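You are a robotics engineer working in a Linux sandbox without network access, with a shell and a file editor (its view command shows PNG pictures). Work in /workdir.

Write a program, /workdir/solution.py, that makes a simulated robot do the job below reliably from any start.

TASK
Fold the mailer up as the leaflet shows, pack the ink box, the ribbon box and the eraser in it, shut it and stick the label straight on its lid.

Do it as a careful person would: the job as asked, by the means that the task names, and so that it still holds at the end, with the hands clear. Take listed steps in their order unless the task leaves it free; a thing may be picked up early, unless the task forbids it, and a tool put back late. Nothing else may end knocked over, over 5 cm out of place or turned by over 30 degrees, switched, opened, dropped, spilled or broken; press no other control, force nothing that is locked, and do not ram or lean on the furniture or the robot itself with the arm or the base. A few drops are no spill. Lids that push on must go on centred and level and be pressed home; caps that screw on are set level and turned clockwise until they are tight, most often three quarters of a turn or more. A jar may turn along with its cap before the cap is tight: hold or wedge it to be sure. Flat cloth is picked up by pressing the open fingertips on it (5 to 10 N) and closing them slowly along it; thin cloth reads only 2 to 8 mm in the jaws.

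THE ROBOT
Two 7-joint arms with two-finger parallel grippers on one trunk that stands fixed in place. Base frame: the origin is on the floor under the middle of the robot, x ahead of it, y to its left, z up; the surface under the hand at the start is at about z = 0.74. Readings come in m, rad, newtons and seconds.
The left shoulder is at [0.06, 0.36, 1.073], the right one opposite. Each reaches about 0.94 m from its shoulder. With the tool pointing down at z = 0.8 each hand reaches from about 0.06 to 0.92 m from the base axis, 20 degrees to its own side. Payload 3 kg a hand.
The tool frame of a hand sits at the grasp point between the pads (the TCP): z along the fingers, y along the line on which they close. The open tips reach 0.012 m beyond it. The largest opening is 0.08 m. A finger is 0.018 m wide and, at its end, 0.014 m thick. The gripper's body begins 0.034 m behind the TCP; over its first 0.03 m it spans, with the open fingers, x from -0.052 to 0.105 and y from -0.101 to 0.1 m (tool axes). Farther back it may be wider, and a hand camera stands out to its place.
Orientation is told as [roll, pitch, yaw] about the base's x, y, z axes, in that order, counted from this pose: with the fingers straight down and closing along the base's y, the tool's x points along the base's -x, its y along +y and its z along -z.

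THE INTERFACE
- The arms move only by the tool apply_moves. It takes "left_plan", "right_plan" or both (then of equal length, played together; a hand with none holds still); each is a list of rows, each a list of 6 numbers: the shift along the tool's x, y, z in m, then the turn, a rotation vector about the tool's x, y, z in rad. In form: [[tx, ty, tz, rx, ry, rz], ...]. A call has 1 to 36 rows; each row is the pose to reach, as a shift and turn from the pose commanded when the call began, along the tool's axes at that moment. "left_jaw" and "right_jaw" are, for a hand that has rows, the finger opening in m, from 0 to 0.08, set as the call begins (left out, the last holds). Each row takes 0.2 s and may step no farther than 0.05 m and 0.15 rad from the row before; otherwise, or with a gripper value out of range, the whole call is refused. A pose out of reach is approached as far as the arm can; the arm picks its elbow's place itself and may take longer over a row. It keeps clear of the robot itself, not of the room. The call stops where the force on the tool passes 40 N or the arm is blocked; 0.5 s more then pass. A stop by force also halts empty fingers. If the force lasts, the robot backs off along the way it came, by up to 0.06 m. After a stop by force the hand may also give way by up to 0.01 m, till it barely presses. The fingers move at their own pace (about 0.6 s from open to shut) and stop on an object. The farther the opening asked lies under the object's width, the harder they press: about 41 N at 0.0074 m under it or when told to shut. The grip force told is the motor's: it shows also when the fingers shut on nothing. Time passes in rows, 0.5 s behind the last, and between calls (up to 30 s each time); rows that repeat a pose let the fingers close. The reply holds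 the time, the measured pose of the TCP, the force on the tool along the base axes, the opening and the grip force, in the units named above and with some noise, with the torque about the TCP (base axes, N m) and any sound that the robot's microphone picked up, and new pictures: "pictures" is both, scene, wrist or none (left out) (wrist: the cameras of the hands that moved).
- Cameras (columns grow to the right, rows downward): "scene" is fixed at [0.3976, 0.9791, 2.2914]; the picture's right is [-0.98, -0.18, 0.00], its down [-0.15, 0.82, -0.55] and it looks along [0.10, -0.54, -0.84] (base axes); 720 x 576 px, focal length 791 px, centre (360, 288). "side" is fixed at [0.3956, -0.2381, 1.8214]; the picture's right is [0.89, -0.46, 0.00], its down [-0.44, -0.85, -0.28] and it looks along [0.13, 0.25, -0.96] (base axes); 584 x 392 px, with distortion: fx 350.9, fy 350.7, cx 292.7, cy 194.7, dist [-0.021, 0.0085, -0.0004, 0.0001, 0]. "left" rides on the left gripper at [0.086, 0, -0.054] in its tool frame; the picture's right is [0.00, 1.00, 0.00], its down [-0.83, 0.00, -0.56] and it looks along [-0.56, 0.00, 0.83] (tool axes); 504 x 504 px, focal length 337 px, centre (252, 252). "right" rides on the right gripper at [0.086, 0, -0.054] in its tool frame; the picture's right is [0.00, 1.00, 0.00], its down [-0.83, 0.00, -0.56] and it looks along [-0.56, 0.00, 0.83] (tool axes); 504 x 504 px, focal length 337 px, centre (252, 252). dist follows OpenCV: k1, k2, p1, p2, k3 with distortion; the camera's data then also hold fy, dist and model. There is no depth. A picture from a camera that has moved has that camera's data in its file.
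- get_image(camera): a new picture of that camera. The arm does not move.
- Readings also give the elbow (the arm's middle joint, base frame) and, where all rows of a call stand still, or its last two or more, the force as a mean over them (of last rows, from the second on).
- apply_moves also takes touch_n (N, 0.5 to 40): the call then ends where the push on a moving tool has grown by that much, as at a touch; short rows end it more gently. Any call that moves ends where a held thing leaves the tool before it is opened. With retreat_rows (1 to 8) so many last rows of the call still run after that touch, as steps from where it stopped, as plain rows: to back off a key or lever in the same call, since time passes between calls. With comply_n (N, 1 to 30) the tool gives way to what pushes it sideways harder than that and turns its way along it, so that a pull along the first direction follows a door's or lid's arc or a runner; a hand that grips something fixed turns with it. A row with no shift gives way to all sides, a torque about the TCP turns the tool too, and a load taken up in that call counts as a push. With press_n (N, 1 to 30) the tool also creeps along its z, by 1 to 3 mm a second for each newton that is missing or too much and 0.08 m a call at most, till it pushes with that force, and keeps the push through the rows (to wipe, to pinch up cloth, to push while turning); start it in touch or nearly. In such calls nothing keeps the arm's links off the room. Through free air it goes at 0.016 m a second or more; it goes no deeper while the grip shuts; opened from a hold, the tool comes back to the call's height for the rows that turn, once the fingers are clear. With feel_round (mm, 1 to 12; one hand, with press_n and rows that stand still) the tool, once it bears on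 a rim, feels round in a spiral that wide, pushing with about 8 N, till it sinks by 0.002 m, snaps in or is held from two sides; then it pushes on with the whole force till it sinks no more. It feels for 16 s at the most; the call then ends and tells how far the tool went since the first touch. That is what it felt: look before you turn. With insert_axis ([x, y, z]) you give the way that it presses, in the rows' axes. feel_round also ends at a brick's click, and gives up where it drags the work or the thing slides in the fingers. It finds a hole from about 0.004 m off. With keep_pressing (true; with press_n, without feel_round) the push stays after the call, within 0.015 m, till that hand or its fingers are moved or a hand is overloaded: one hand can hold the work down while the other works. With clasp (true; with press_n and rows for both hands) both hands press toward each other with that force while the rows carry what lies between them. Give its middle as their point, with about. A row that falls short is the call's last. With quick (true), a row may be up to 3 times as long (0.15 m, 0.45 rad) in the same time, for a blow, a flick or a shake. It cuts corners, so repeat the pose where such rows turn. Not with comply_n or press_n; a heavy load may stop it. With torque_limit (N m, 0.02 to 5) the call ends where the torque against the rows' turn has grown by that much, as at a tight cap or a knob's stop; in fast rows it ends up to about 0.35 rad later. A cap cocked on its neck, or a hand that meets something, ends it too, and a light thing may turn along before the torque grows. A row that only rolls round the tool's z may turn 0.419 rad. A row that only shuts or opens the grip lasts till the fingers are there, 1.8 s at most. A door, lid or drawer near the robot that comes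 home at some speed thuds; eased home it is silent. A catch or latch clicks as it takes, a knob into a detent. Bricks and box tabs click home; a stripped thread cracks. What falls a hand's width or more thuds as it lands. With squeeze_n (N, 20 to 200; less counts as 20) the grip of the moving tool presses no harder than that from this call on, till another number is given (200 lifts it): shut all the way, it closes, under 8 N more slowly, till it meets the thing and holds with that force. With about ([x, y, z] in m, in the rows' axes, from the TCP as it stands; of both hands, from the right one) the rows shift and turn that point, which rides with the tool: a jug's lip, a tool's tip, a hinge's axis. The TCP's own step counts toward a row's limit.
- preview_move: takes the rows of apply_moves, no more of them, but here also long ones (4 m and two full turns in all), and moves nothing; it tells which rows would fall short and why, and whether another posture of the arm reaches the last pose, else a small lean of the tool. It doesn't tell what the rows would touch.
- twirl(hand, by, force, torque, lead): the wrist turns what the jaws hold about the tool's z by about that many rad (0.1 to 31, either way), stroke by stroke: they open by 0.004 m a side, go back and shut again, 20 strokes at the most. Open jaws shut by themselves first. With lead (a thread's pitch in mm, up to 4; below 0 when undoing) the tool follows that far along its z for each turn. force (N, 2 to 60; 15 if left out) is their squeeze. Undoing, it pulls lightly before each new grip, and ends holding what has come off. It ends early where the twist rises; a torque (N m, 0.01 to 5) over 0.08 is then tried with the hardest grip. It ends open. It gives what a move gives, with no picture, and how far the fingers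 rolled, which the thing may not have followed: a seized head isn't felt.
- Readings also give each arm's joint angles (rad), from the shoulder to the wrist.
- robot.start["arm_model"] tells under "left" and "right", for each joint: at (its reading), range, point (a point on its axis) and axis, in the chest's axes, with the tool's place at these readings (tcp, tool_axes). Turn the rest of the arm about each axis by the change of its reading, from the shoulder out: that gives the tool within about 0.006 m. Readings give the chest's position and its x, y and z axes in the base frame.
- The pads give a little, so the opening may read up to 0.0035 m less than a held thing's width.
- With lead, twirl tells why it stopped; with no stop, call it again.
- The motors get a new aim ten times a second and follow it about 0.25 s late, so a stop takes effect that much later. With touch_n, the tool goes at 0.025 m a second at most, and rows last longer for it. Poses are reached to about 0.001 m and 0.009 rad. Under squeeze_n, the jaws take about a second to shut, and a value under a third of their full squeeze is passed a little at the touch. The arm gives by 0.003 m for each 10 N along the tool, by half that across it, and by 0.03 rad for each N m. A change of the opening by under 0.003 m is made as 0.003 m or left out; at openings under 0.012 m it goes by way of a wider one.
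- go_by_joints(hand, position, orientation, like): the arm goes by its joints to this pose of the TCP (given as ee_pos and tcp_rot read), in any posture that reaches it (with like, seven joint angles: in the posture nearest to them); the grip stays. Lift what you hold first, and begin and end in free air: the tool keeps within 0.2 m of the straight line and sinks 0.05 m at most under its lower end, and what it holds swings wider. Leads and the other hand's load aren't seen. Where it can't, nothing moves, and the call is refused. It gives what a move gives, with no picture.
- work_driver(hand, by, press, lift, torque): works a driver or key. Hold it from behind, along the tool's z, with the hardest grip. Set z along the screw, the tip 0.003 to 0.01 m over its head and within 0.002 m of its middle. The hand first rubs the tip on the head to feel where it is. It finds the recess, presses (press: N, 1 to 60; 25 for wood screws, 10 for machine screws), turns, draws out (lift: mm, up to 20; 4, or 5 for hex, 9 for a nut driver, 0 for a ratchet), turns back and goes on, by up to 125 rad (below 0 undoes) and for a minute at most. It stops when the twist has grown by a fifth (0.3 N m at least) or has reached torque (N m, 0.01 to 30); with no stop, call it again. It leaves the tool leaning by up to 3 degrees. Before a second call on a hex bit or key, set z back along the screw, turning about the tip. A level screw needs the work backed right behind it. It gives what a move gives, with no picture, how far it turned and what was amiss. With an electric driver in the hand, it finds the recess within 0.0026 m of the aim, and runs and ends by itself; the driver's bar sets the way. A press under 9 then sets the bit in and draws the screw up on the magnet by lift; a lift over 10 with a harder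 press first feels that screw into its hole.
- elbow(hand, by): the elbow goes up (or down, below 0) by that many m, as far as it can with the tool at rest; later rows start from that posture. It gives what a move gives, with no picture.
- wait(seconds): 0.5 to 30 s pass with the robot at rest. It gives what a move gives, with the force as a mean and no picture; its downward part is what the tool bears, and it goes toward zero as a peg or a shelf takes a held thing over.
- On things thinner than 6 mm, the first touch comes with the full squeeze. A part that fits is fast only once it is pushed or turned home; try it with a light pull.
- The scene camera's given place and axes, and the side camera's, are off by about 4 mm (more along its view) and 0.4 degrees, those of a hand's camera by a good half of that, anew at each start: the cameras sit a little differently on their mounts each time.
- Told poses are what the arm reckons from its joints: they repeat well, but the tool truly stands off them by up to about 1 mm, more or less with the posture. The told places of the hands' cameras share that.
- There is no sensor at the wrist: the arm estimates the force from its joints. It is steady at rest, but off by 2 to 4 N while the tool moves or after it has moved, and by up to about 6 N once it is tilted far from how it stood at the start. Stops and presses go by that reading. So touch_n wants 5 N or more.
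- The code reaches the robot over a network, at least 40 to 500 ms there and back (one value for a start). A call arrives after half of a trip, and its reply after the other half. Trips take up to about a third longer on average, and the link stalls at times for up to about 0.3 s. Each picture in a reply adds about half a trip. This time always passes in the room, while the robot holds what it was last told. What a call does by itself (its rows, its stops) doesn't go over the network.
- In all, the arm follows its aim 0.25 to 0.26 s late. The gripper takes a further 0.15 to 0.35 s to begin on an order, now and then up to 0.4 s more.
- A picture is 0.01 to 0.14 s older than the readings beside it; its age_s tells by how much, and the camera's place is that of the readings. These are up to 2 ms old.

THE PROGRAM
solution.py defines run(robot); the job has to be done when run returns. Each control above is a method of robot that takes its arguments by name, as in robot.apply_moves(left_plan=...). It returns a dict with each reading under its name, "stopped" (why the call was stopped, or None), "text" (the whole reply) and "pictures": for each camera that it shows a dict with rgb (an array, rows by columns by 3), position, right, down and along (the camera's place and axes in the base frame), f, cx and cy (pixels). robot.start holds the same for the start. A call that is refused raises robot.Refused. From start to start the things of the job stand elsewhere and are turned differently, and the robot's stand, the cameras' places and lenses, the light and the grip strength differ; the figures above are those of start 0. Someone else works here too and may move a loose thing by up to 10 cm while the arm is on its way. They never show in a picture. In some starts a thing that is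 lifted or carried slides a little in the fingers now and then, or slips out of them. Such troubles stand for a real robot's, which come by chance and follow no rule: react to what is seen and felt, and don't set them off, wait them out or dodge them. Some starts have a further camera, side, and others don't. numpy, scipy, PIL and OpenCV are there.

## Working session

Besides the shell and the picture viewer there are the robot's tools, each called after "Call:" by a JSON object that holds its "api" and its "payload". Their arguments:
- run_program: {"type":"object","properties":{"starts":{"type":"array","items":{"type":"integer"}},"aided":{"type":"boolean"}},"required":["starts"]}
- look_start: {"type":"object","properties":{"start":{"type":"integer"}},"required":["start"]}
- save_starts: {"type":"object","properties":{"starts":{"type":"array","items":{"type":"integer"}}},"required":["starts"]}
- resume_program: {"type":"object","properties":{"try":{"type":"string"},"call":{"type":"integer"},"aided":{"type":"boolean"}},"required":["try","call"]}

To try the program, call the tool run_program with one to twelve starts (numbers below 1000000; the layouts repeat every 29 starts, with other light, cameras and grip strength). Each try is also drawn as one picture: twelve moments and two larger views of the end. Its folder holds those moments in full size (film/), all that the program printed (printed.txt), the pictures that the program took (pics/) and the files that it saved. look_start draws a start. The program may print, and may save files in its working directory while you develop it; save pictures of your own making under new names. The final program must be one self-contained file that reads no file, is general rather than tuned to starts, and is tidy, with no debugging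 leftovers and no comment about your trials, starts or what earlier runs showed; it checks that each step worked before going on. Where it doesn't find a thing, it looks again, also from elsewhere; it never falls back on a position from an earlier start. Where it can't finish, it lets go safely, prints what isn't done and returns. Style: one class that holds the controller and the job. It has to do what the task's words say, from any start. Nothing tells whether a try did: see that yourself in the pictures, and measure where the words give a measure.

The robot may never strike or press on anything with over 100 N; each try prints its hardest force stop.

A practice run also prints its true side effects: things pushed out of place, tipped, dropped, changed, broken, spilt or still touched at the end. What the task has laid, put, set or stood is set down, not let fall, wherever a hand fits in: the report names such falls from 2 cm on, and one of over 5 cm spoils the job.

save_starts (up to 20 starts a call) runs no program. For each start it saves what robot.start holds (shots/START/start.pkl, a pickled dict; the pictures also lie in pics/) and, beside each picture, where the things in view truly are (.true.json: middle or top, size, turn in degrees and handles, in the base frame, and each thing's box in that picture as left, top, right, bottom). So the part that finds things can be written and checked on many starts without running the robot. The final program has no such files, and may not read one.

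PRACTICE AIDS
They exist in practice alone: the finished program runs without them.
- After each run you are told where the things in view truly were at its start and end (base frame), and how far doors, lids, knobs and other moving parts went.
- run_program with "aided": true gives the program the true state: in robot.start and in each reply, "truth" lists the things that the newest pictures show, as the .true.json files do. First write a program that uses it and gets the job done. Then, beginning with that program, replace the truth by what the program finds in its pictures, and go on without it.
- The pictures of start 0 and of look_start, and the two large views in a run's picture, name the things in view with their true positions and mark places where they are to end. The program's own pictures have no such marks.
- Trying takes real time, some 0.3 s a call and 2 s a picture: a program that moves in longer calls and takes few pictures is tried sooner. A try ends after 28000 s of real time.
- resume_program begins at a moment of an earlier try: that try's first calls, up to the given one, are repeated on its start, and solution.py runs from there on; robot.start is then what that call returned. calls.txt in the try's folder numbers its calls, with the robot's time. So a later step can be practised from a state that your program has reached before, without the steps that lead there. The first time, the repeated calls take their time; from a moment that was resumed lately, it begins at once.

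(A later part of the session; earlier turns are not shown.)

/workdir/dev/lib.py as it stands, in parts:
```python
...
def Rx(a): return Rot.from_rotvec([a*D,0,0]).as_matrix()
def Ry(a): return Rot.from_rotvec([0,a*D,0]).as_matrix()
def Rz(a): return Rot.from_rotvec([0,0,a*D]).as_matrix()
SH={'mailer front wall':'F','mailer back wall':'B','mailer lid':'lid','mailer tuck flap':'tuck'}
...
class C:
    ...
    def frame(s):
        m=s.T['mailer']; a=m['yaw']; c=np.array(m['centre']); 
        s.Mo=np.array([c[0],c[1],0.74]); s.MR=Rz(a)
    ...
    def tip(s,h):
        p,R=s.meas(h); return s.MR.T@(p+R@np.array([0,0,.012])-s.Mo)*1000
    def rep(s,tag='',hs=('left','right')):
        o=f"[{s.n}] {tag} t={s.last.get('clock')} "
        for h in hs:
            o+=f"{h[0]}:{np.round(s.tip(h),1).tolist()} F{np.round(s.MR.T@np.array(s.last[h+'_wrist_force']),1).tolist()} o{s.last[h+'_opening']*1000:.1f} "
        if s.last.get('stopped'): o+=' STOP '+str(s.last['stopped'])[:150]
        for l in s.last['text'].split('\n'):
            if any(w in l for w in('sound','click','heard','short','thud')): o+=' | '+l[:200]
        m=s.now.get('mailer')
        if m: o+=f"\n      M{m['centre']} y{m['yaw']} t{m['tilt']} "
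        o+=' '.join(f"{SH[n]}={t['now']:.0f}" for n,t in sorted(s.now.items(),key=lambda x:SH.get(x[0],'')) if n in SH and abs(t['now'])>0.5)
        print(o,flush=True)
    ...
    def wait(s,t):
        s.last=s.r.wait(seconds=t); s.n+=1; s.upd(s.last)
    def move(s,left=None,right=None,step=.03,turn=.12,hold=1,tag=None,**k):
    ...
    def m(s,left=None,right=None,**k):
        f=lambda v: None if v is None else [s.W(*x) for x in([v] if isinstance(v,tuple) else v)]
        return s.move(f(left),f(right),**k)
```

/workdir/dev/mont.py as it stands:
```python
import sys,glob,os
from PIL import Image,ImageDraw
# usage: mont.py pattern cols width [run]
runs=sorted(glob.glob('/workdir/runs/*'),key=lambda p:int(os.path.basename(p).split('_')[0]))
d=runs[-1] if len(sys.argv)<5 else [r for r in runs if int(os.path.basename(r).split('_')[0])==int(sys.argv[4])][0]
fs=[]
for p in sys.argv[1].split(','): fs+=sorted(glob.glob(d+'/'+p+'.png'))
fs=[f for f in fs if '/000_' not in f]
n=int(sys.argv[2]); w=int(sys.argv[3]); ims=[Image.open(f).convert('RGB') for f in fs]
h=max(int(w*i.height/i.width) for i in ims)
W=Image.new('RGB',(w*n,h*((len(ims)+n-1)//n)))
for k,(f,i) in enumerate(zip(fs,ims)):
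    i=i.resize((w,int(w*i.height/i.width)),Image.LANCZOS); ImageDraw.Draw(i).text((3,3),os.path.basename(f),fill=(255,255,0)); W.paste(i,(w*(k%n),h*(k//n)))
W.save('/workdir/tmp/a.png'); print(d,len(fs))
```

View /workdir/tmp/a.png

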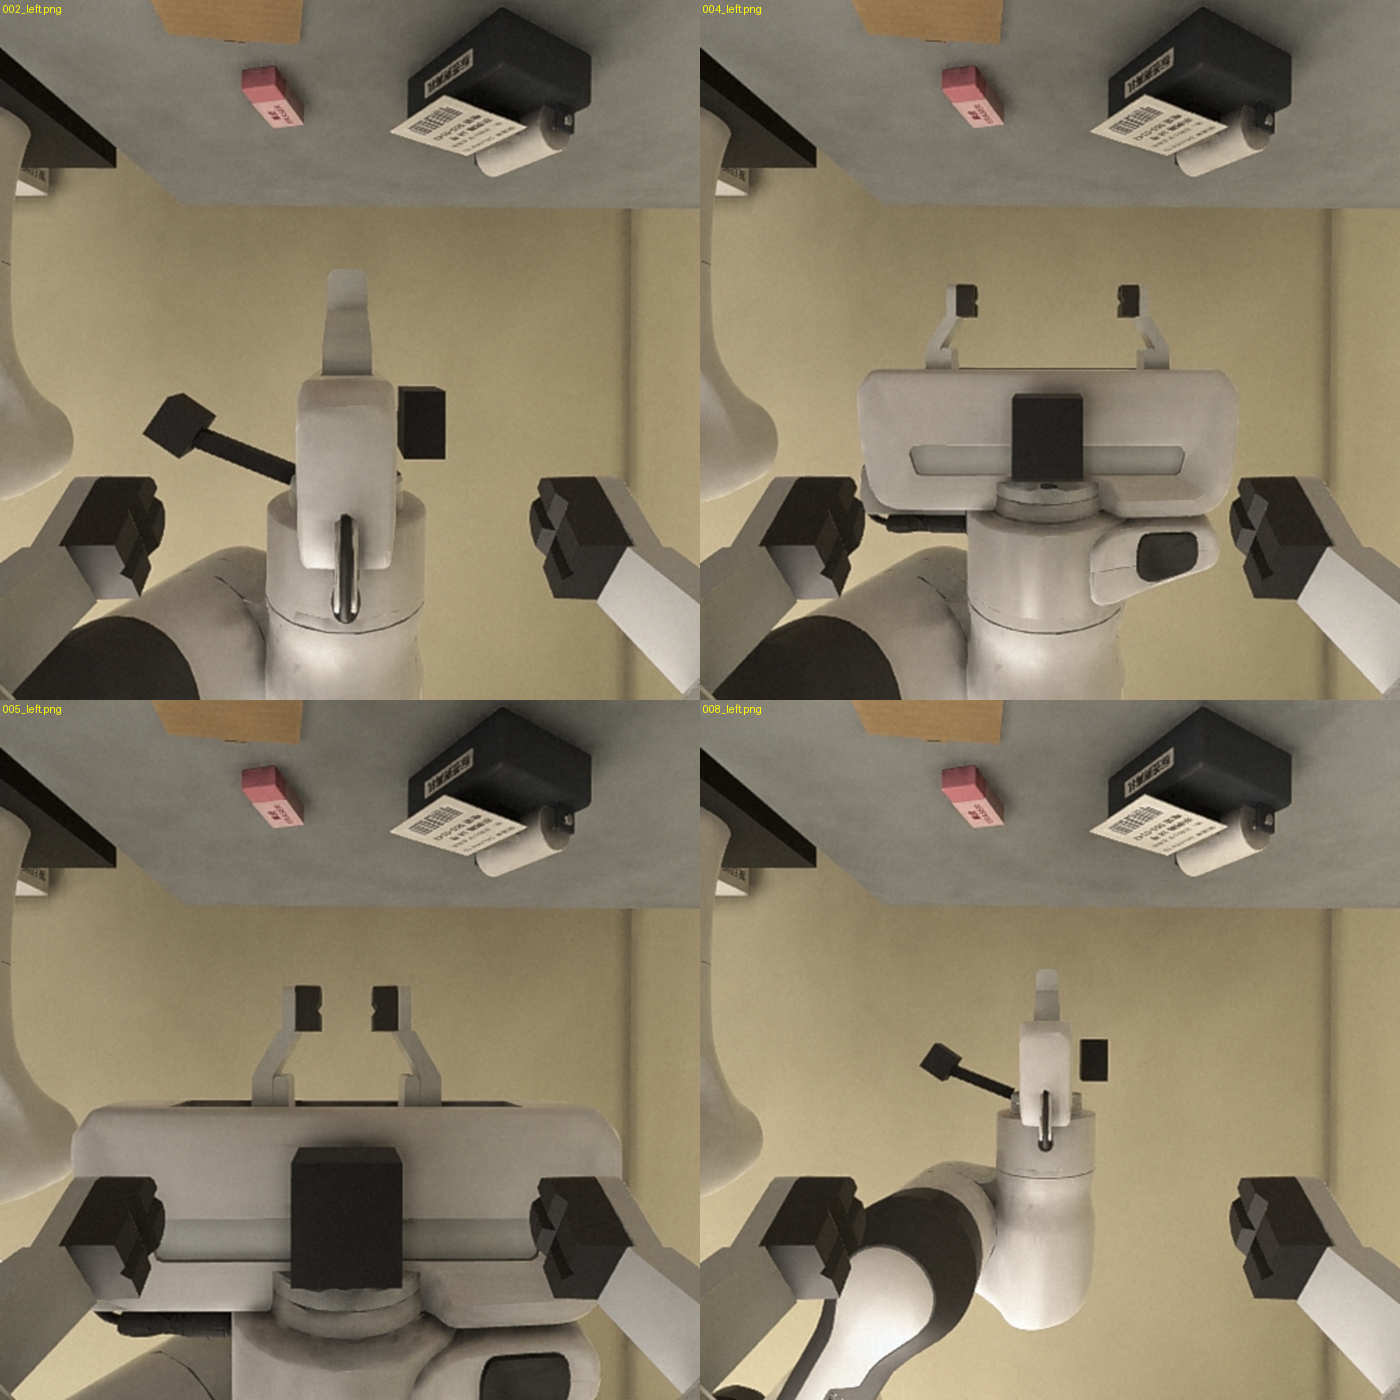

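```bash
cd /workdir; cat >> dev/lib.py <<'E'
F0=np.diag([1.,-1,-1])
def H(az,lean=0,roll=0):
    "camera side toward azimuth az; body leans toward the camera side by lean; roll: body leans toward az+90"
    return Rz(az)@Ry(lean)@Rx(-roll)@F0
def at(p,R,off):
    "tip pose such that tool-frame offset (mm from tip centre) lies at p"
    return (np.array(p,float)-R@np.array(off,float),R)
E
cat > solution.py <<'E'
import sys; sys.path.insert(0,'/workdir/dev')
from lib import *
def run(robot):
    c=C(robot); c.frame()
    L=H(180); R=H(0)
    c.m(left=([-150,160,200],L),right=([150,168,200],R),left_jaw=0,right_jaw=0,tag='over')
    c.m(left=([-65,160,8],L),right=([143,168,8],R),tag='near')
    c.m(right=([143,168,-4],R),touch_n=5,step=.002,tag='table')
    z=c.tip('right')[2]
    c.m(left=([-65,160,4],L),press_n=12,hold=8,keep_pressing=True,tag='hold')
    c.m(right=([143,168,z+.5],R),pictures='wrist',tag='ready')
    for x,zz in((139,0),(137,0),(136,0),(135,0),(134.5,2),(134,5),(132,10),(125,18),(110,22),(92,22)):
        c.m(right=([x,168,z+.5+zz],R),step=.004,tag='push')
    c.m(right=([130,168,25],R),step=.01,tag='release',pictures='wrist')
    c.wait(5); c.rep('wait',['right'])
    c.wait(30); c.rep('wait',['right'])
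E
```

```text
(no output)
```

Call:
{"api": "run_program", "payload": {"starts": [1], "aided": true}}

```text
start 1: the program ran to its end; ended at 59 s after 18 calls; force stops 1, the hardest at 40 N; side effects: none; picture: runs/007_start1/film.png
truly, at the start (base frame, m): mailer middle [0.391, -0.034, 0.741], turned -96.0 degrees; ink box middle [0.596, 0.282, 0.749], turned -81.0 degrees; mailer inside top [0.395, -0.034, 0.743], turned -96.0 degrees; ribbon box middle [0.394, 0.29, 0.748], turned 144.0 degrees; eraser middle [0.387, -0.313, 0.748], turned 104.0 degrees; label middle [0.531, -0.258, 0.799], turned -121.0 degrees; mailer left inner wall middle [0.411, 0.15, 0.741], turned to -0.0 degrees (shut 90.0, open 0.0); mailer left wall top middle [0.407, 0.119, 0.741], turned to -0.0 degrees (shut 90.0, open 0.0); mailer left back ear middle [0.481, 0.07, 0.741], turned to 0.0 degrees (shut 90.0, open 0.0); mailer left outer wall middle [0.404, 0.088, 0.741], turned to -0.0 degrees (shut 90.0, open 0.0); label feeder middle [0.563, -0.277, 0.775], turned -121.0 degrees; mailer left lid wing middle [0.56, 0.052, 0.741], turned to 0.0 degrees (shut 90.0, open 0.0); mailer right lid wing middle [0.538, -0.153, 0.741], turned to 0.0 degrees (shut 90.0, open 0.0); mailer right back ear middle [0.457, -0.154, 0.741], turned to 0.0 degrees (shut 90.0, open 0.0); mailer left front ear middle [0.325, 0.086, 0.741], turned to -0.0 degrees (shut 90.0, open 0.0); mailer lid middle [0.549, -0.051, 0.741], turned to -0.0 degrees (shut 90.0, open 0.0)
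truly, at the end (base frame, m): mailer middle [0.391, -0.032, 0.742], turned -95.0 degrees; ink box middle [0.596, 0.282, 0.749], turned -81.0 degrees; mailer inside top [0.395, -0.032, 0.743], turned -95.0 degrees; ribbon box middle [0.394, 0.29, 0.748], turned 144.0 degrees; eraser middle [0.387, -0.313, 0.748], turned 104.0 degrees; label middle [0.531, -0.258, 0.799], turned -121.0 degrees; mailer left lid wing middle [0.558, 0.055, 0.742], turned to 0.2 degrees (shut 90.0, open 0.0); mailer right lid wing middle [0.539, -0.149, 0.742], turned to 0.1 degrees (shut 90.0, open 0.0); mailer lid middle [0.548, -0.047, 0.741], turned to 0.0 degrees (shut 90.0, open 0.0); mailer tuck flap middle [0.623, -0.054, 0.742], turned to 0.2 degrees (shut 90.0, open 0.0); mailer left back ear middle [0.48, 0.073, 0.742], turned to 0.2 degrees (shut 90.0, open 0.0); mailer right back ear middle [0.458, -0.151, 0.742], turned to 0.0 degrees (shut 90.0, open 0.0); label feeder middle [0.563, -0.277, 0.775], turned -121.0 degrees; mailer back wall middle [0.47, -0.039, 0.742], turned to -0.0 degrees (shut 90.0, open 0.0); mailer left outer wall middle [0.402, 0.09, 0.742], turned to 0.0 degrees (shut 90.0, open 0.0); mailer right outer wall middle [0.379, -0.153, 0.742], turned to 0.0 degrees (shut 90.0, open 0.0)
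truly, parts that move: mailer left inner wall turns from 90 (shut) to 0 (open) degrees: -0 at the start, -0 to -0 on the way, -0 at the end; mailer left wall top turns from 90 (shut) to 0 (open) degrees: -0 at the start, -0 to -0 on the way, -0 at the end; mailer left back ear turns from 90 (shut) to 0 (open) degrees: 0 at the start, 0 to 0.2 on the way, 0.2 at the end; mailer left outer wall turns from 90 (shut) to 0 (open) degrees: -0 at the start, -0 to -0 on the way, 0 at the end; mailer left lid wing turns from 90 (shut) to 0 (open) degrees: 0 at the start, 0 to 0.2 on the way, 0.2 at the end; mailer right lid wing turns from 90 (shut) to 0 (open) degrees: 0 at the start, 0 to 0.1 on the way, 0.1 at the end; mailer right back ear turns from 90 (shut) to 0 (open) degrees: 0 at the start, 0 to 0 on the way, 0 at the end; mailer left front ear turns from 90 (shut) to 0 (open) degrees: -0 at the start, -0 to -0 on the way, -0 at the end
[1] over t=3.6 l:[-150.4, 160.0, 199.6] F[0.0, -1.2, 0.9] o0.0 r:[149.7, 168.0, 199.7] F[-0.1, -0.9, -0.2] o0.0 
      M[0.391, -0.034, 0.741] y-96.0 t0 
[2] near t=5.8 l:[-64.7, 159.8, 7.9] F[-0.2, -1.6, 0.6] o0.0 r:[143.0, 167.8, 8.2] F[0.3, -0.1, -0.5] o0.0 
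      M[0.391, -0.034, 0.741] y-96.0 t0 
[3] table t=7.6 r:[143.0, 167.7, 0.0] F[0.4, -0.6, 0.5] o0.0  STOP stopped in row 6 (right hand): the force on the tool changed by as much as was asked; the commanded pose now lies on the row's line, as far along as t
      M[0.391, -0.034, 0.741] y-96.0 t0 
[4] hold t=8.5 l:[-64.6, 159.6, 4.2] F[-0.3, -1.1, 0.2] o0.4  STOP stopped in row 2 (left hand): the force on the tool passed its limit at 40 N (the readings are from after the stop); the commanded pose is now the mea
      M[0.391, -0.034, 0.742] y-96.0 t0 
[5] ready t=9.5 r:[143.0, 167.8, 0.1] F[0.0, 0.0, -0.3] o0.0 
      M[0.391, -0.034, 0.742] y-96.0 t0 
[6] push t=10.5 r:[138.8, 167.9, 0.2] F[1.2, 0.3, -0.1] o0.0 
      M[0.391, -0.034, 0.742] y-96.0 t0 
[7] push t=11.5 r:[136.9, 168.0, 0.4] F[0.7, 0.5, -1.1] o0.0 
      M[0.391, -0.033, 0.742] y-96.0 t0 
[8] push t=12.4 r:[136.3, 168.1, 0.5] F[0.6, 0.2, -0.9] o0.0 
      M[0.391, -0.033, 0.742] y-96.0 t0 
[9] push t=13.4 r:[135.2, 168.2, 0.1] F[0.3, 0.2, -0.6] o0.0 
      M[0.391, -0.032, 0.742] y-96.0 t0 
[10] push t=14.4 r:[135.1, 167.3, 2.3] F[0.4, 0.7, -1.2] o0.0 
      M[0.391, -0.032, 0.742] y-96.0 t0 
[11] push t=15.3 r:[133.6, 167.8, 5.8] F[-0.0, 0.3, -1.7] o0.0 
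      M[0.391, -0.032, 0.742] y-95.0 t0 
[12] push t=16.5 r:[132.0, 168.6, 11.0] F[-0.0, 0.1, -2.6] o0.0 
      M[0.391, -0.032, 0.742] y-95.0 t0 
[13] push t=17.9 r:[125.1, 167.9, 18.6] F[0.5, 0.5, -2.5] o0.0 
      M[0.391, -0.032, 0.742] y-95.0 t0 
[14] push t=19.4 r:[109.5, 168.0, 22.2] F[1.1, 1.0, -0.5] o0.0 
      M[0.391, -0.032, 0.742] y-95.0 t0 
[15] push t=21.2 r:[91.5, 168.2, 22.3] F[1.0, 0.1, -0.6] o0.0 
      M[0.391, -0.032, 0.742] y-95.0 t0 
[16] release t=22.8 r:[130.0, 168.5, 25.2] F[-1.6, -0.4, -0.8] o0.0 
      M[0.391, -0.032, 0.742] y-95.0 t0 
[17] wait t=28.4 r:[129.9, 168.5, 25.2] F[-1.8, -0.4, -1.0] o0.0 
      M[0.391, -0.032, 0.742] y-95.0 t0 
[18] wait t=58.9 r:[129.9, 168.5, 25.2] F[-1.6, -0.3, -0.9] o0.0 
      M[0.391, -0.032, 0.742] y-95.0 t0
```

```bash
cd /workdir; cat >> dev/lib.py <<'E'
def _hold(s,h,n=12,depth=10,keep=True):
    p,R=s.cmd[h]
    s.move(**{h:(p-[0,0,depth/1000],R)},touch_n=5,step=.002,hold=0)
    ax=[float(v) for v in s.cmd[h][1].T@np.array([0,0,-1.])]
    k={} if abs(ax[2])>.999 else {'insert_axis':ax}
    s.move(**{h:s.cmd[h]},press_n=n,hold=4,keep_pressing=keep,tag='hold',**k)
C.hold=_hold
E
sed -i "s/o+=' STOP '+str(s.last\['stopped'\])\[:150\]/o+=' STOP '+str(s.last['stopped'])[8:80]/; s/o+=f\"\\\\n      M/o+=f\" M/" dev/lib.py
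sed -i "s/c.m(left=(\[-65,160,4\],L),press_n=12,hold=8,keep_pressing=True,tag='hold')/c.hold('left')/" solution.py; grep -n "M{m" dev/lib.py
```

```text
38:        if m: o+=f" M{m['centre']} y{m['yaw']} t{m['tilt']} "
```

Call:
{"api": "run_program", "payload": {"starts": [1], "aided": true}}

```text
start 1: the program ran to its end; ended at 61 s after 19 calls; force stops 0; side effects: mo box lid is still touched; picture: runs/008_start1/film.png
truly, at the start (base frame, m): mailer middle [0.391, -0.034, 0.741], turned -96.0 degrees; ink box middle [0.596, 0.282, 0.749], turned -81.0 degrees; mailer inside top [0.395, -0.034, 0.743], turned -96.0 degrees; ribbon box middle [0.394, 0.29, 0.748], turned 144.0 degrees; eraser middle [0.387, -0.313, 0.748], turned 104.0 degrees; label middle [0.531, -0.258, 0.799], turned -121.0 degrees; mailer left inner wall middle [0.411, 0.15, 0.741], turned to -0.0 degrees (shut 90.0, open 0.0); mailer left wall top middle [0.407, 0.119, 0.741], turned to -0.0 degrees (shut 90.0, open 0.0); mailer left back ear middle [0.481, 0.07, 0.741], turned to 0.0 degrees (shut 90.0, open 0.0); mailer left outer wall middle [0.404, 0.088, 0.741], turned to -0.0 degrees (shut 90.0, open 0.0); label feeder middle [0.563, -0.277, 0.775], turned -121.0 degrees; mailer left lid wing middle [0.56, 0.052, 0.741], turned to 0.0 degrees (shut 90.0, open 0.0); mailer right lid wing middle [0.538, -0.153, 0.741], turned to 0.0 degrees (shut 90.0, open 0.0); mailer right back ear middle [0.457, -0.154, 0.741], turned to 0.0 degrees (shut 90.0, open 0.0); mailer left front ear middle [0.325, 0.086, 0.741], turned to -0.0 degrees (shut 90.0, open 0.0); mailer lid middle [0.549, -0.051, 0.741], turned to -0.0 degrees (shut 90.0, open 0.0)
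truly, at the end (base frame, m): mailer middle [0.393, -0.012, 0.742], turned -95.0 degrees; ink box middle [0.596, 0.282, 0.749], turned -81.0 degrees; mailer inside top [0.397, -0.012, 0.743], turned -95.0 degrees; ribbon box middle [0.394, 0.29, 0.748], turned 144.0 degrees; eraser middle [0.387, -0.313, 0.748], turned 104.0 degrees; label middle [0.531, -0.258, 0.799], turned -121.0 degrees; mailer lid middle [0.551, -0.026, 0.741], turned to 0.0 degrees (shut 90.0, open 0.0); mailer right lid wing middle [0.543, -0.128, 0.745], turned to 9.6 degrees (shut 90.0, open 0.0); mailer left lid wing middle [0.56, 0.077, 0.742], turned to 0.6 degrees (shut 90.0, open 0.0); mailer tuck flap middle [0.626, -0.032, 0.742], turned to 0.4 degrees (shut 90.0, open 0.0); mailer back wall middle [0.473, -0.019, 0.741], turned to -0.0 degrees (shut 90.0, open 0.0); label feeder middle [0.563, -0.277, 0.775], turned -121.0 degrees; mailer right back ear middle [0.462, -0.131, 0.742], turned to 0.3 degrees (shut 90.0, open 0.0); mailer left back ear middle [0.481, 0.093, 0.742], turned to 0.3 degrees (shut 90.0, open 0.0); mailer right wall top middle [0.38, -0.165, 0.742], turned to 0.0 degrees (shut 90.0, open 0.0); mailer right inner wall middle [0.377, -0.196, 0.742], turned to -0.0 degrees (shut 90.0, open 0.0)
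truly, parts that move: mailer left inner wall turns from 90 (shut) to 0 (open) degrees: -0 at the start, -0 to -0 on the way, -0 at the end; mailer left wall top turns from 90 (shut) to 0 (open) degrees: -0 at the start, -0 to -0 on the way, -0 at the end; mailer left back ear turns from 90 (shut) to 0 (open) degrees: 0 at the start, 0 to 0.3 on the way, 0.3 at the end; mailer left outer wall turns from 90 (shut) to 0 (open) degrees: -0 at the start, -0 to -0 on the way, 0 at the end; mailer left lid wing turns from 90 (shut) to 0 (open) degrees: 0 at the start, 0 to 0.6 on the way, 0.6 at the end; mailer right lid wing turns from 90 (shut) to 0 (open) degrees: 0 at the start, 0 to 28.6 on the way, 9.6 at the end; mailer right back ear turns from 90 (shut) to 0 (open) degrees: 0 at the start, 0 to 0.3 on the way, 0.3 at the end; mailer left front ear turns from 90 (shut) to 0 (open) degrees: -0 at the start, -0 to -0 on the way, -0 at the end
[1] over t=3.6 l:[-150.4, 160.0, 199.6] F[0.0, -1.2, 0.9] o0.0 r:[149.7, 168.0, 199.7] F[-0.1, -0.9, -0.2] o0.0  M[0.391, -0.034, 0.741] y-96.0 t0 
[2] near t=5.8 l:[-64.7, 159.8, 7.9] F[-0.2, -1.6, 0.6] o0.0 r:[143.0, 167.8, 8.2] F[0.3, -0.1, -0.5] o0.0  M[0.391, -0.034, 0.741] y-96.0 t0 
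[3] table t=7.6 r:[143.0, 167.7, 0.0] F[0.4, -0.6, 0.5] o0.0  STOP in row 6 (right hand): the force on the tool changed by as much as was a M[0.391, -0.034, 0.741] y-96.0 t0 
[5] hold t=10.6 l:[-64.4, 160.3, 4.0] F[-2.0, -3.4, 11.1] o0.0  M[0.392, -0.034, 0.742] y-96.0 t0 
[6] ready t=11.5 r:[142.9, 167.6, 0.1] F[0.2, -0.1, 0.1] o0.0  M[0.392, -0.034, 0.742] y-96.0 t0 
[7] push t=12.5 r:[138.9, 168.1, 0.6] F[0.9, -0.4, -0.8] o0.0  M[0.392, -0.034, 0.742] y-96.0 t0 
[8] push t=13.5 r:[138.3, 168.1, 0.9] F[3.4, 0.7, -0.6] o0.0  M[0.392, -0.034, 0.742] y-96.0 t0 
[9] push t=14.4 r:[138.2, 168.0, 0.9] F[5.7, 0.4, -0.3] o0.0  M[0.392, -0.034, 0.742] y-96.0 t0 
[10] push t=15.4 r:[137.8, 168.4, 0.9] F[7.0, -0.1, -0.1] o0.0  M[0.392, -0.034, 0.742] y-96.0 t0 
[11] push t=16.4 r:[137.4, 168.3, 2.7] F[6.8, 0.3, -1.2] o0.0  M[0.392, -0.034, 0.742] y-96.0 t0 Rw=2
[12] push t=17.3 r:[136.9, 168.0, 5.4] F[6.2, 1.3, -1.8] o0.0  M[0.392, -0.033, 0.742] y-96.0 t0 Rw=5
[13] push t=18.5 r:[135.7, 167.9, 10.6] F[8.6, 1.6, -1.9] o0.0  M[0.392, -0.032, 0.742] y-96.0 t0 Rw=12
[14] push t=19.8 r:[131.2, 168.8, 19.2] F[14.5, 0.5, 2.2] o0.0  M[0.393, -0.031, 0.742] y-96.0 t0 Rw=22
[15] push t=21.4 r:[116.6, 169.3, 24.6] F[16.0, 1.2, 5.7] o0.0  M[0.394, -0.02, 0.742] y-95.0 t0 Rw=29
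[16] push t=23.1 r:[92.2, 168.2, 22.6] F[1.4, -0.8, -0.2] o0.0  M[0.393, -0.012, 0.742] y-95.0 t0 Lw=1 Rw=10
[17] release t=24.7 r:[129.8, 167.6, 24.8] F[-1.5, 0.7, 0.3] o0.0  M[0.393, -0.012, 0.742] y-95.0 t0 Lw=1 Rw=10
[18] wait t=30.3 r:[129.7, 167.6, 24.8] F[-1.5, 0.5, 0.2] o0.0  M[0.393, -0.012, 0.742] y-95.0 t0 Lw=1 Rw=10
[19] wait t=60.9 r:[129.7, 167.6, 24.8] F[-1.6, 0.8, 0.1] o0.0  M[0.393, -0.012, 0.742] y-95.0 t0 Lw=1 Rw=10
```

```bash
cd /workdir; cat >> dev/lib.py <<'E'
def _brief(s,tag,h):
    m=s.now.get('mailer'); c=s.MR.T@(np.array(m['centre'])-s.Mo)*1000
    print(tag,np.round(s.tip(h),1),np.round(s.MR.T@np.array(s.last[h+'_wrist_force']),1),'M',np.round(c[:2]),m['yaw'],(s.last['stopped'] or '')[:60])
C.brief=_brief
E
cat > solution.py <<'E'
import sys; sys.path.insert(0,'/workdir/dev')
from lib import *
def run(robot):
    c=C(robot); c.frame()
    L=H(180); R=H(0)
    c.m(left=([-150,160,200],L),right=([150,168,200],R),left_jaw=0,right_jaw=0)
    c.m(left=([-65,160,8],L),right=([143,168,8],R))
    c.m(right=([143,168,-4],R),touch_n=5,step=.002)
    z=c.tip('right')[2]+.5
    c.hold('left',15)
    c.m(right=([143,168,z],R),pictures='wrist')
    r=46.5-3
    arc=lambda a:([82+9+r*np.cos(a*D),168,z+r*np.sin(a*D)-a/25],R)
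    c.m(right=arc(0),step=.003)
    c.m(right=[arc(a) for a in range(4,44,4)],tag='40')
    c.m(right=[arc(a) for a in range(44,76,4)],tag='72')
    for A in (90,110,125,140):
        def cor(a,rho=32): return ([82+9+rho*np.cos(a*D)+1.5*np.sin(a*D),168,1.5+rho*np.sin(a*D)-1.5*np.cos(a*D)],R)
        c.m(right=[cor(a) for a in range(90,A+1,5)],step=.005,hold=3,tag='fold%d'%A)
        c.m(right=([82+9+25,168,34],R),step=.01,hold=3,tag='release')
    c.m(left=([-100,100,60],L),right=([200,100,120],R))
    c.m(left=([-250,50,200],L),right=([0,20,30],R),pictures='scene')
    for n,step in((5,.005),(15,.005),(28,.005),(15,.02)):
        c.frame(); c.m(right=([0,40,8],R)); c.hold('right',n,keep=False)
        p=c.tip('right'); c.m(right=(p+[-40,0,0],R),press_n=n,step=step); c.brief('drag %d'%n,'right')
        c.m(right=(p+[-40,0,15],R))
E
```

```text
(no output)
```

Call:
{"api": "run_program", "payload": {"starts": [1], "aided": true}}

```text
start 1: the program ran to its end; ended at 69 s after 39 calls; force stops 3, the hardest at 40 N; side effects: none; picture: runs/009_start1/film.png
truly, at the start (base frame, m): mailer middle [0.391, -0.034, 0.741], turned -96.0 degrees; ink box middle [0.596, 0.282, 0.749], turned -81.0 degrees; mailer inside top [0.395, -0.034, 0.743], turned -96.0 degrees; ribbon box middle [0.394, 0.29, 0.748], turned 144.0 degrees; eraser middle [0.387, -0.313, 0.748], turned 104.0 degrees; label middle [0.531, -0.258, 0.799], turned -121.0 degrees; mailer left inner wall middle [0.411, 0.15, 0.741], turned to -0.0 degrees (shut 90.0, open 0.0); mailer left wall top middle [0.407, 0.119, 0.741], turned to -0.0 degrees (shut 90.0, open 0.0); mailer left back ear middle [0.481, 0.07, 0.741], turned to 0.0 degrees (shut 90.0, open 0.0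); mailer left outer wall middle [0.404, 0.088, 0.741], turned to -0.0 degrees (shut 90.0, open 0.0); label feeder middle [0.563, -0.277, 0.775], turned -121.0 degrees; mailer left lid wing middle [0.56, 0.052, 0.741], turned to 0.0 degrees (shut 90.0, open 0.0); mailer right lid wing middle [0.538, -0.153, 0.741], turned to 0.0 degrees (shut 90.0, open 0.0); mailer right back ear middle [0.457, -0.154, 0.741], turned to 0.0 degrees (shut 90.0, open 0.0); mailer left front ear middle [0.325, 0.086, 0.741], turned to -0.0 degrees (shut 90.0, open 0.0); mailer lid middle [0.549, -0.051, 0.741], turned to -0.0 degrees (shut 90.0, open 0.0)
truly, at the end (base frame, m): mailer middle [0.397, -0.009, 0.742], turned -96.0 degrees; ink box middle [0.596, 0.282, 0.749], turned -81.0 degrees; mailer inside top [0.401, -0.01, 0.743], turned -96.0 degrees; ribbon box middle [0.394, 0.29, 0.748], turned 144.0 degrees; eraser middle [0.387, -0.313, 0.748], turned 104.0 degrees; label middle [0.531, -0.258, 0.799], turned -121.0 degrees; mailer back wall middle [0.476, -0.017, 0.741], turned to 0.0 degrees (shut 90.0, open 0.0); mailer left back ear middle [0.486, 0.095, 0.742], turned to 0.1 degrees (shut 90.0, open 0.0); mailer left outer wall middle [0.408, 0.112, 0.742], turned to 0.1 degrees (shut 90.0, open 0.0); mailer left wall top middle [0.411, 0.144, 0.742], turned to -0.0 degrees (shut 90.0, open 0.0); mailer lid middle [0.554, -0.025, 0.742], turned to -0.0 degrees (shut 90.0, open 0.0); mailer front wall middle [0.317, -0.002, 0.742], turned to 0.0 degrees (shut 90.0, open 0.0); mailer left lid wing middle [0.564, 0.077, 0.742], turned to 0.2 degrees (shut 90.0, open 0.0); mailer left front ear middle [0.329, 0.11, 0.742], turned to 0.0 degrees (shut 90.0, open 0.0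); mailer left inner wall middle [0.414, 0.175, 0.742], turned to -0.0 degrees (shut 90.0, open 0.0); mailer right back ear middle [0.464, -0.129, 0.742], turned to 0.3 degrees (shut 90.0, open 0.0)
truly, parts that move: mailer left inner wall turns from 90 (shut) to 0 (open) degrees: -0 at the start, -0 to -0 on the way, -0 at the end; mailer left wall top turns from 90 (shut) to 0 (open) degrees: -0 at the start, -0 to -0 on the way, -0 at the end; mailer left back ear turns from 90 (shut) to 0 (open) degrees: 0 at the start, 0 to 0.1 on the way, 0.1 at the end; mailer left outer wall turns from 90 (shut) to 0 (open) degrees: -0 at the start, -0 to 0.1 on the way, 0.1 at the end; mailer left lid wing turns from 90 (shut) to 0 (open) degrees: 0 at the start, 0 to 0.2 on the way, 0.2 at the end; mailer right lid wing turns from 90 (shut) to 0 (open) degrees: 0 at the start, 0 to 139.5 on the way, 72.3 at the end; mailer right back ear turns from 90 (shut) to 0 (open) degrees: 0 at the start, 0 to 0.3 on the way, 0.3 at the end; mailer left front ear turns from 90 (shut) to 0 (open) degrees: -0 at the start, -0 to -0 on the way, 0 at the end
[5] hold t=10.6 l:[-64.1, 160.7, 3.6] F[-2.6, -4.0, 14.9] o0.0  M[0.392, -0.034, 0.742] y-96.0 t0 
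[8] 40 t=15.7 r:[128.6, 168.7, 28.3] F[12.1, 1.6, 4.1] o0.0  M[0.393, -0.033, 0.742] y-96.0 t0 Rw=35
[9] 72 t=18.1 r:[106.5, 168.6, 45.7] F[9.2, -3.5, 14.9] o0.0  M[0.393, -0.033, 0.742] y-96.0 t0 Rw=69
[10] fold90 t=19.9 r:[89.8, 169.0, 48.8] F[3.4, -8.4, 31.8] o0.0  M[0.393, -0.033, 0.742] y-96.0 t0 Rw=90
[11] release t=21.6 r:[118.4, 168.8, 38.9] F[7.9, -0.1, 11.0] o0.0  M[0.393, -0.033, 0.742] y-96.0 t0 Rw=53
[12] fold110 t=24.6 r:[74.8, 169.2, 46.5] F[-5.8, -6.2, 30.1] o0.0  M[0.393, -0.034, 0.742] y-96.0 t0 Rw=108
[13] release t=26.6 r:[118.1, 169.0, 39.1] F[6.4, -0.5, 10.6] o0.0  M[0.393, -0.034, 0.742] y-96.0 t0 Rw=53
[14] fold125 t=30.2 r:[64.6, 169.5, 41.5] F[-11.8, -2.2, 23.7] o0.0  M[0.393, -0.035, 0.742] y-96.0 t0 Rw=123
[15] release t=32.4 r:[118.5, 169.5, 40.0] F[9.0, -0.2, 13.4] o0.0  M[0.393, -0.035, 0.742] y-96.0 t0 Rw=54
[16] fold140 t=36.5 r:[67.8, 168.0, 23.7] F[1.4, 1.4, 1.0] o0.0  M[0.393, -0.036, 0.742] y-96.0 t0 Rw=140
[17] release t=38.7 r:[116.0, 167.4, 34.2] F[-0.8, -0.3, -1.4] o0.0  M[0.393, -0.036, 0.742] y-96.0 t0 Rw=72
[22] hold t=46.9 r:[0.0, 40.0, 3.0] F[1.7, -1.6, 5.0] o0.0  M[0.389, -0.034, 0.741] y-95.0 t0 Rw=72
drag 5 [-39.3  39.8   3. ] [3.  1.1 4.1] M [-15.   2.] -95.0 
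[27] hold t=54.0 r:[-0.6, 40.3, 3.0] F[4.1, -4.1, 14.8] o0.0  M[0.393, -0.019, 0.741] y-95.0 t0 Rw=72
drag 15 [-7.8 42.8  3.2] [0.4 0.1 0.1] M [-8.  2.] -96.0 stopped in row 3 (right hand): the force on the tool passed 
[32] hold t=60.6 r:[0.1, 40.4, 2.7] F[10.0, -6.5, 29.7] o0.0  M[0.395, -0.011, 0.741] y-96.0 t0 Rw=72
drag 28 [-0.6 40.8  3.1] [1.9 0.5 0.3] M [-0.  1.] -96.0 stopped in row 2 (right hand): the force on the tool passed 
[37] hold t=66.9 r:[-0.8, 40.8, 2.9] F[3.2, -2.8, 14.1] o0.2  M[0.396, -0.01, 0.741] y-96.0 t0 Rw=72
drag 15 [-0.9 41.3  2.9] [0.5 0.4 0.2] M [-1.  1.] -96.0 stopped in row 2 (right hand): the force on the tool passed
```

```bash
cd /workdir; cat > solution.py <<'E'
import sys; sys.path.insert(0,'/workdir/dev')
from lib import *
def ang(c,tag,h='right'):
    print(tag,np.round(c.tip(h),1),np.round(c.MR.T@np.array(c.last[h+'_wrist_force'])),' '.join(f"{SH[n]}={t['now']:.0f}" for n,t in c.now.items() if n in SH and abs(t['now'])>0.7),(c.last['stopped'] or '')[8:50])
def run(robot):
    c=C(robot); c.frame()
    L=H(180); R=H(0)
    c.m(left=([-150,160,200],L),right=([150,168,200],R),left_jaw=0,right_jaw=0)
    c.m(left=([-95,160,8],L),right=([143,168,8],R))
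    c.m(right=([143,168,-4],R),touch_n=5,step=.002)
    z=c.tip('right')[2]+.3
    c.m(left=([-72,160,8],H(180,10)))
    c.hold('left',15)
    c.m(right=([143,168,z],R),pictures='wrist')
    arc=lambda a,r,dz:([82+9+r*np.cos(a*D),168,z+r*np.sin(a*D)-dz],R)
    c.m(right=arc(0,44,0),step=.003)
    c.m(right=[arc(a,44,0) for a in range(4,36,4)]); ang(c,'32')
    c.m(right=[([141,168,22],R),([141,168,z+.5],R)],step=.01); ang(c,'rel')
    c.m(right=[arc(a,44.5,8) for a in range(12,66,4)]); ang(c,'64')
    for A in (90,120,150,165,175):
        def cor(a,rho=32): return ([82+9+rho*np.cos(a*D)+1.5*np.sin(a*D),168,1.5+rho*np.sin(a*D)-1.5*np.cos(a*D)],R)
        c.m(right=[cor(a) for a in range(65,A+1,5)],step=.008,hold=3); ang(c,'fold%d'%A)
        c.m(right=[cor(a) for a in range(A,60,-10)]+[([143,168,22],R)],step=.02,hold=3); ang(c,'rel')
        c.m(right=[cor(50,40)],step=.02)
    c.m(left=([-100,100,60],L),right=([200,100,120],R))
    c.m(left=([-250,50,200],L),right=([0,20,60],R),pictures='scene')
    for jaw,d in((0,2),(0.08,2),(0.08,5)):
        c.frame(); c.m(right=([0,0,8],R),right_jaw=jaw,hold=4); c.m(right=([0,0,-4],R),touch_n=5,step=.002)
        p=c.tip('right')-[0,0,d]
        for x in (0,3,10,25):
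            c.m(right=(p+[-x,0,0],R),step=.004,hold=2); c.brief('drag %g %d'%(jaw,d),'right')
        c.m(right=(p+[-25,0,15],R))
E
```

```text
(no output)
```

Call:
{"api": "run_program", "payload": {"starts": [1], "aided": true}}

```text
start 1: the program ran to its end; ended at 99 s after 49 calls; force stops 3, the hardest at 40 N; side effects: none; picture: runs/010_start1/film.png
truly, at the start (base frame, m): mailer middle [0.391, -0.034, 0.741], turned -96.0 degrees; ink box middle [0.596, 0.282, 0.749], turned -81.0 degrees; mailer inside top [0.395, -0.034, 0.743], turned -96.0 degrees; ribbon box middle [0.394, 0.29, 0.748], turned 144.0 degrees; eraser middle [0.387, -0.313, 0.748], turned 104.0 degrees; label middle [0.531, -0.258, 0.799], turned -121.0 degrees; mailer left inner wall middle [0.411, 0.15, 0.741], turned to -0.0 degrees (shut 90.0, open 0.0); mailer left wall top middle [0.407, 0.119, 0.741], turned to -0.0 degrees (shut 90.0, open 0.0); mailer left back ear middle [0.481, 0.07, 0.741], turned to 0.0 degrees (shut 90.0, open 0.0); mailer left outer wall middle [0.404, 0.088, 0.741], turned to -0.0 degrees (shut 90.0, open 0.0); label feeder middle [0.563, -0.277, 0.775], turned -121.0 degrees; mailer left lid wing middle [0.56, 0.052, 0.741], turned to 0.0 degrees (shut 90.0, open 0.0); mailer right lid wing middle [0.538, -0.153, 0.741], turned to 0.0 degrees (shut 90.0, open 0.0); mailer right back ear middle [0.457, -0.154, 0.741], turned to 0.0 degrees (shut 90.0, open 0.0); mailer left front ear middle [0.325, 0.086, 0.741], turned to -0.0 degrees (shut 90.0, open 0.0); mailer lid middle [0.549, -0.051, 0.741], turned to -0.0 degrees (shut 90.0, open 0.0)
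truly, at the end (base frame, m): mailer middle [0.396, 0.0, 0.742], turned -97.0 degrees; ink box middle [0.596, 0.282, 0.749], turned -81.0 degrees; mailer inside top [0.4, 0.0, 0.743], turned -97.0 degrees; ribbon box middle [0.394, 0.29, 0.748], turned 144.0 degrees; eraser middle [0.387, -0.313, 0.748], turned 104.0 degrees; label middle [0.531, -0.258, 0.799], turned -121.0 degrees; mailer back wall middle [0.476, -0.009, 0.742], turned to 0.0 degrees (shut 90.0, open 0.0); mailer front wall middle [0.317, 0.01, 0.742], turned to 0.1 degrees (shut 90.0, open 0.0); mailer left outer wall middle [0.411, 0.121, 0.742], turned to 0.0 degrees (shut 90.0, open 0.0); mailer left back ear middle [0.488, 0.102, 0.742], turned to 0.5 degrees (shut 90.0, open 0.0); mailer left front ear middle [0.332, 0.121, 0.742], turned to 0.2 degrees (shut 90.0, open 0.0); mailer right outer wall middle [0.382, -0.121, 0.742], turned to 0.0 degrees (shut 90.0, open 0.0); mailer left wall top middle [0.415, 0.153, 0.742], turned to -0.0 degrees (shut 90.0, open 0.0); mailer right back ear middle [0.461, -0.121, 0.742], turned to 0.1 degrees (shut 90.0, open 0.0); mailer right front ear middle [0.305, -0.102, 0.742], turned to 0.1 degrees (shut 90.0, open 0.0); mailer lid middle [0.554, -0.019, 0.742], turned to -0.0 degrees (shut 90.0, open 0.0)
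truly, parts that move: mailer left inner wall turns from 90 (shut) to 0 (open) degrees: -0 at the start, -0 to -0 on the way, -0 at the end; mailer left wall top turns from 90 (shut) to 0 (open) degrees: -0 at the start, -0 to -0 on the way, -0 at the end; mailer left back ear turns from 90 (shut) to 0 (open) degrees: 0 at the start, 0 to 0.5 on the way, 0.5 at the end; mailer left outer wall turns from 90 (shut) to 0 (open) degrees: -0 at the start, -0 to 0.4 on the way, 0 at the end; mailer left lid wing turns from 90 (shut) to 0 (open) degrees: 0 at the start, 0 to 0.5 on the way, 0.5 at the end; mailer right lid wing turns from 90 (shut) to 0 (open) degrees: 0 at the start, 0 to 172 on the way, 95.5 at the end; mailer right back ear turns from 90 (shut) to 0 (open) degrees: 0 at the start, 0 to 0.1 on the way, 0.1 at the end; mailer left front ear turns from 90 (shut) to 0 (open) degrees: -0 at the start, -0 to 0.2 on the way, 0.2 at the end
[6] hold t=11.5 l:[-72.0, 160.4, 4.9] F[-2.4, -4.3, 13.7] o0.0  M[0.391, -0.034, 0.742] y-96.0 t0 
32 [130.8 167.8  24.5] [8. 1. 0.] Rw=29 
rel [141.  167.9   1.2] [-0.  0. -0.] Rw=9 
64 [111.8 168.   33.2] [3. 1. 2.] Rw=63 
fold90 [ 92.5 167.8  33.8] [ 3. -0. -0.] Rw=87 
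rel [143.5 167.6  22.7] [-2. -1. -0.] Rw=44 
fold120 [ 76.6 167.7  30.3] [ 4. -0.  0.] Rw=116 
rel [143.1 167.8  22.2] [-0.  0. -0.] Rw=60 
fold150 [ 64.3 167.5  19.5] [ 1. -1.  2.] Rw=147 
rel [143.1 167.4  21.9] [-2. -0.  0.] Rw=77 
fold165 [ 60.6 168.2  12.1] [0. 0. 2.] Rw=162 
rel [143.  167.8  22.5] [-1. -0. -1.] Rw=88 
fold175 [ 59.5 168.    7. ] [0. 1. 3.] Rw=172 
rel [143.  167.5  22.1] [ 0.  1. -1.] Rw=96 
drag 0 2 [ 0.4 -0.2  3.2] [ 2.7 -0.4  5.2] M [0. 0.] -96.0 
drag 0 2 [-2.2  0.   2.8] [4.2 0.  5.7] M [-1.  1.] -96.0 
drag 0 2 [-9.1 -0.2  2.9] [4.1 0.8 6. ] M [-5.  1.] -96.0 
drag 0 2 [-17.3  -0.1   3.2] [0.7 0.4 0.1] M [-9.  2.] -96.0 stopped in row 4 (right hand): the force on the tool passed 
drag 0.08 2 [0.3 0.2 3.1] [ 1.4 -1.   5.6] M [0. 0.] -96.0 
drag 0.08 2 [-2.7  0.9  3. ] [ 3.  -0.7  5.8] M [-2. -0.] -96.0 
drag 0.08 2 [-9.7  0.9  2.8] [3.3 0.1 6. ] M [-5.  0.] -96.0 
drag 0.08 2 [-25.5   0.4   3. ] [ 2.9 -0.9  5. ] M [-12.   1.] -97.0 
drag 0.08 5 [-0.4  0.1  3. ] [ 3.7 -3.  13.6] M [0. 0.] -97.0 
drag 0.08 5 [-3.4  1.2  2.8] [ 4.4 -2.  12.6] M [-3.  1.] -97.0 
drag 0.08 5 [-7.1  0.8  3.1] [ 0.5 -0.3  1.3] M [-6.  0.] -97.0 stopped in row 3 (right hand): the force on the tool passed 
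drag 0.08 5 [-21.1   0.5   3.1] [ 1.   1.  -0.8] M [-11.   1.] -97.0 stopped in row 6 (right hand): the force on the tool passed
```

```bash
cd /workdir
cat >> dev/lib.py <<'E'
def ang(c,tag,h='right'):
    m=c.now.get('mailer'); s=''
    if m:
        q=c.MR.T@(np.array(m['centre'])-c.Mo)*1000; s=f"M({q[0]:.0f},{q[1]:.0f},{q[2]:.0f} y{m['yaw']:.0f} t{m['tilt']})"
    snd=[l[:80] for l in c.last['text'].split('\n') if any(w in l for w in('sound','click','heard','short','thud'))]
    print(f'[{c.n}]',tag,np.round(c.tip(h)).astype(int),np.round(c.MR.T@np.array(c.last[h+'_wrist_force'])).astype(int),s,' '.join(f"{SH[n]}={t['now']:.0f}" for n,t in sorted(c.now.items(),key=lambda x:SH.get(x[0],'')) if n in SH and abs(t['now'])>0.7),(c.last['stopped'] or '')[8:90],*snd,flush=True)
E
cat > solution.py <<'E'
import sys; sys.path.insert(0,'/workdir/dev')
from lib import *
def run(robot):
    c=C(robot); c.frame()
    L=H(180); R=H(0)
    c.m(left=([-150,160,200],L),right=([150,168,200],R),left_jaw=0,right_jaw=0)
    c.m(left=([-72,160,8],H(180,10)),right=([143,168,8],R))
    c.m(right=([143,168,-4],R),touch_n=5,step=.002)
    z=c.tip('right')[2]+.3
    c.hold('left',15)
    c.m(right=([143,168,z],R),pictures='wrist')
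    arc=lambda a,r,dz:([82+9+r*np.cos(a*D),168,z+r*np.sin(a*D)-dz],R)
    c.m(right=[arc(a,44,0) for a in range(0,36,4)]+[([141,168,22],R),([141,168,z+.5],R)]+[arc(a,44.5,8) for a in range(12,66,4)],step=.006); ang(c,'64')
    def cor(a,rho=32): return ([82+9+rho*np.cos(a*D)+1.5*np.sin(a*D),168,1.5+rho*np.sin(a*D)-1.5*np.cos(a*D)],R)
    c.m(right=[cor(a) for a in range(65,171,5)]+[([59,168,6],R)],step=.008,hold=3); ang(c,'fold')
    c.m(right=[cor(a) for a in range(170,60,-10)]+[([120,168,60],R)],step=.02,hold=3); ang(c,'rel')
    c.m(right=[([55,168,60],R),([55,168,30],R)])
    def back(a,rho=34): return ([82-9+rho*np.cos(a*D)-1.5*np.sin(a*D),168,1.5+rho*np.sin(a*D)+1.5*np.cos(a*D)],R)
    for A in (70,50,25,3):
        c.m(right=[back(a) for a in list(range(100,A,-10))+[A]],hold=2); ang(c,'back%d'%A)
        c.m(right=[back(a) for a in range(A,120,10)],hold=2); ang(c,'rel')
    c.m(right=[([55,168,70],R),([143,168,70],R),([143,168,z+1],R)]); ang(c,'rel')
    c.wait(20); ang(c,'wait')
E
```

```text
(no output)
```

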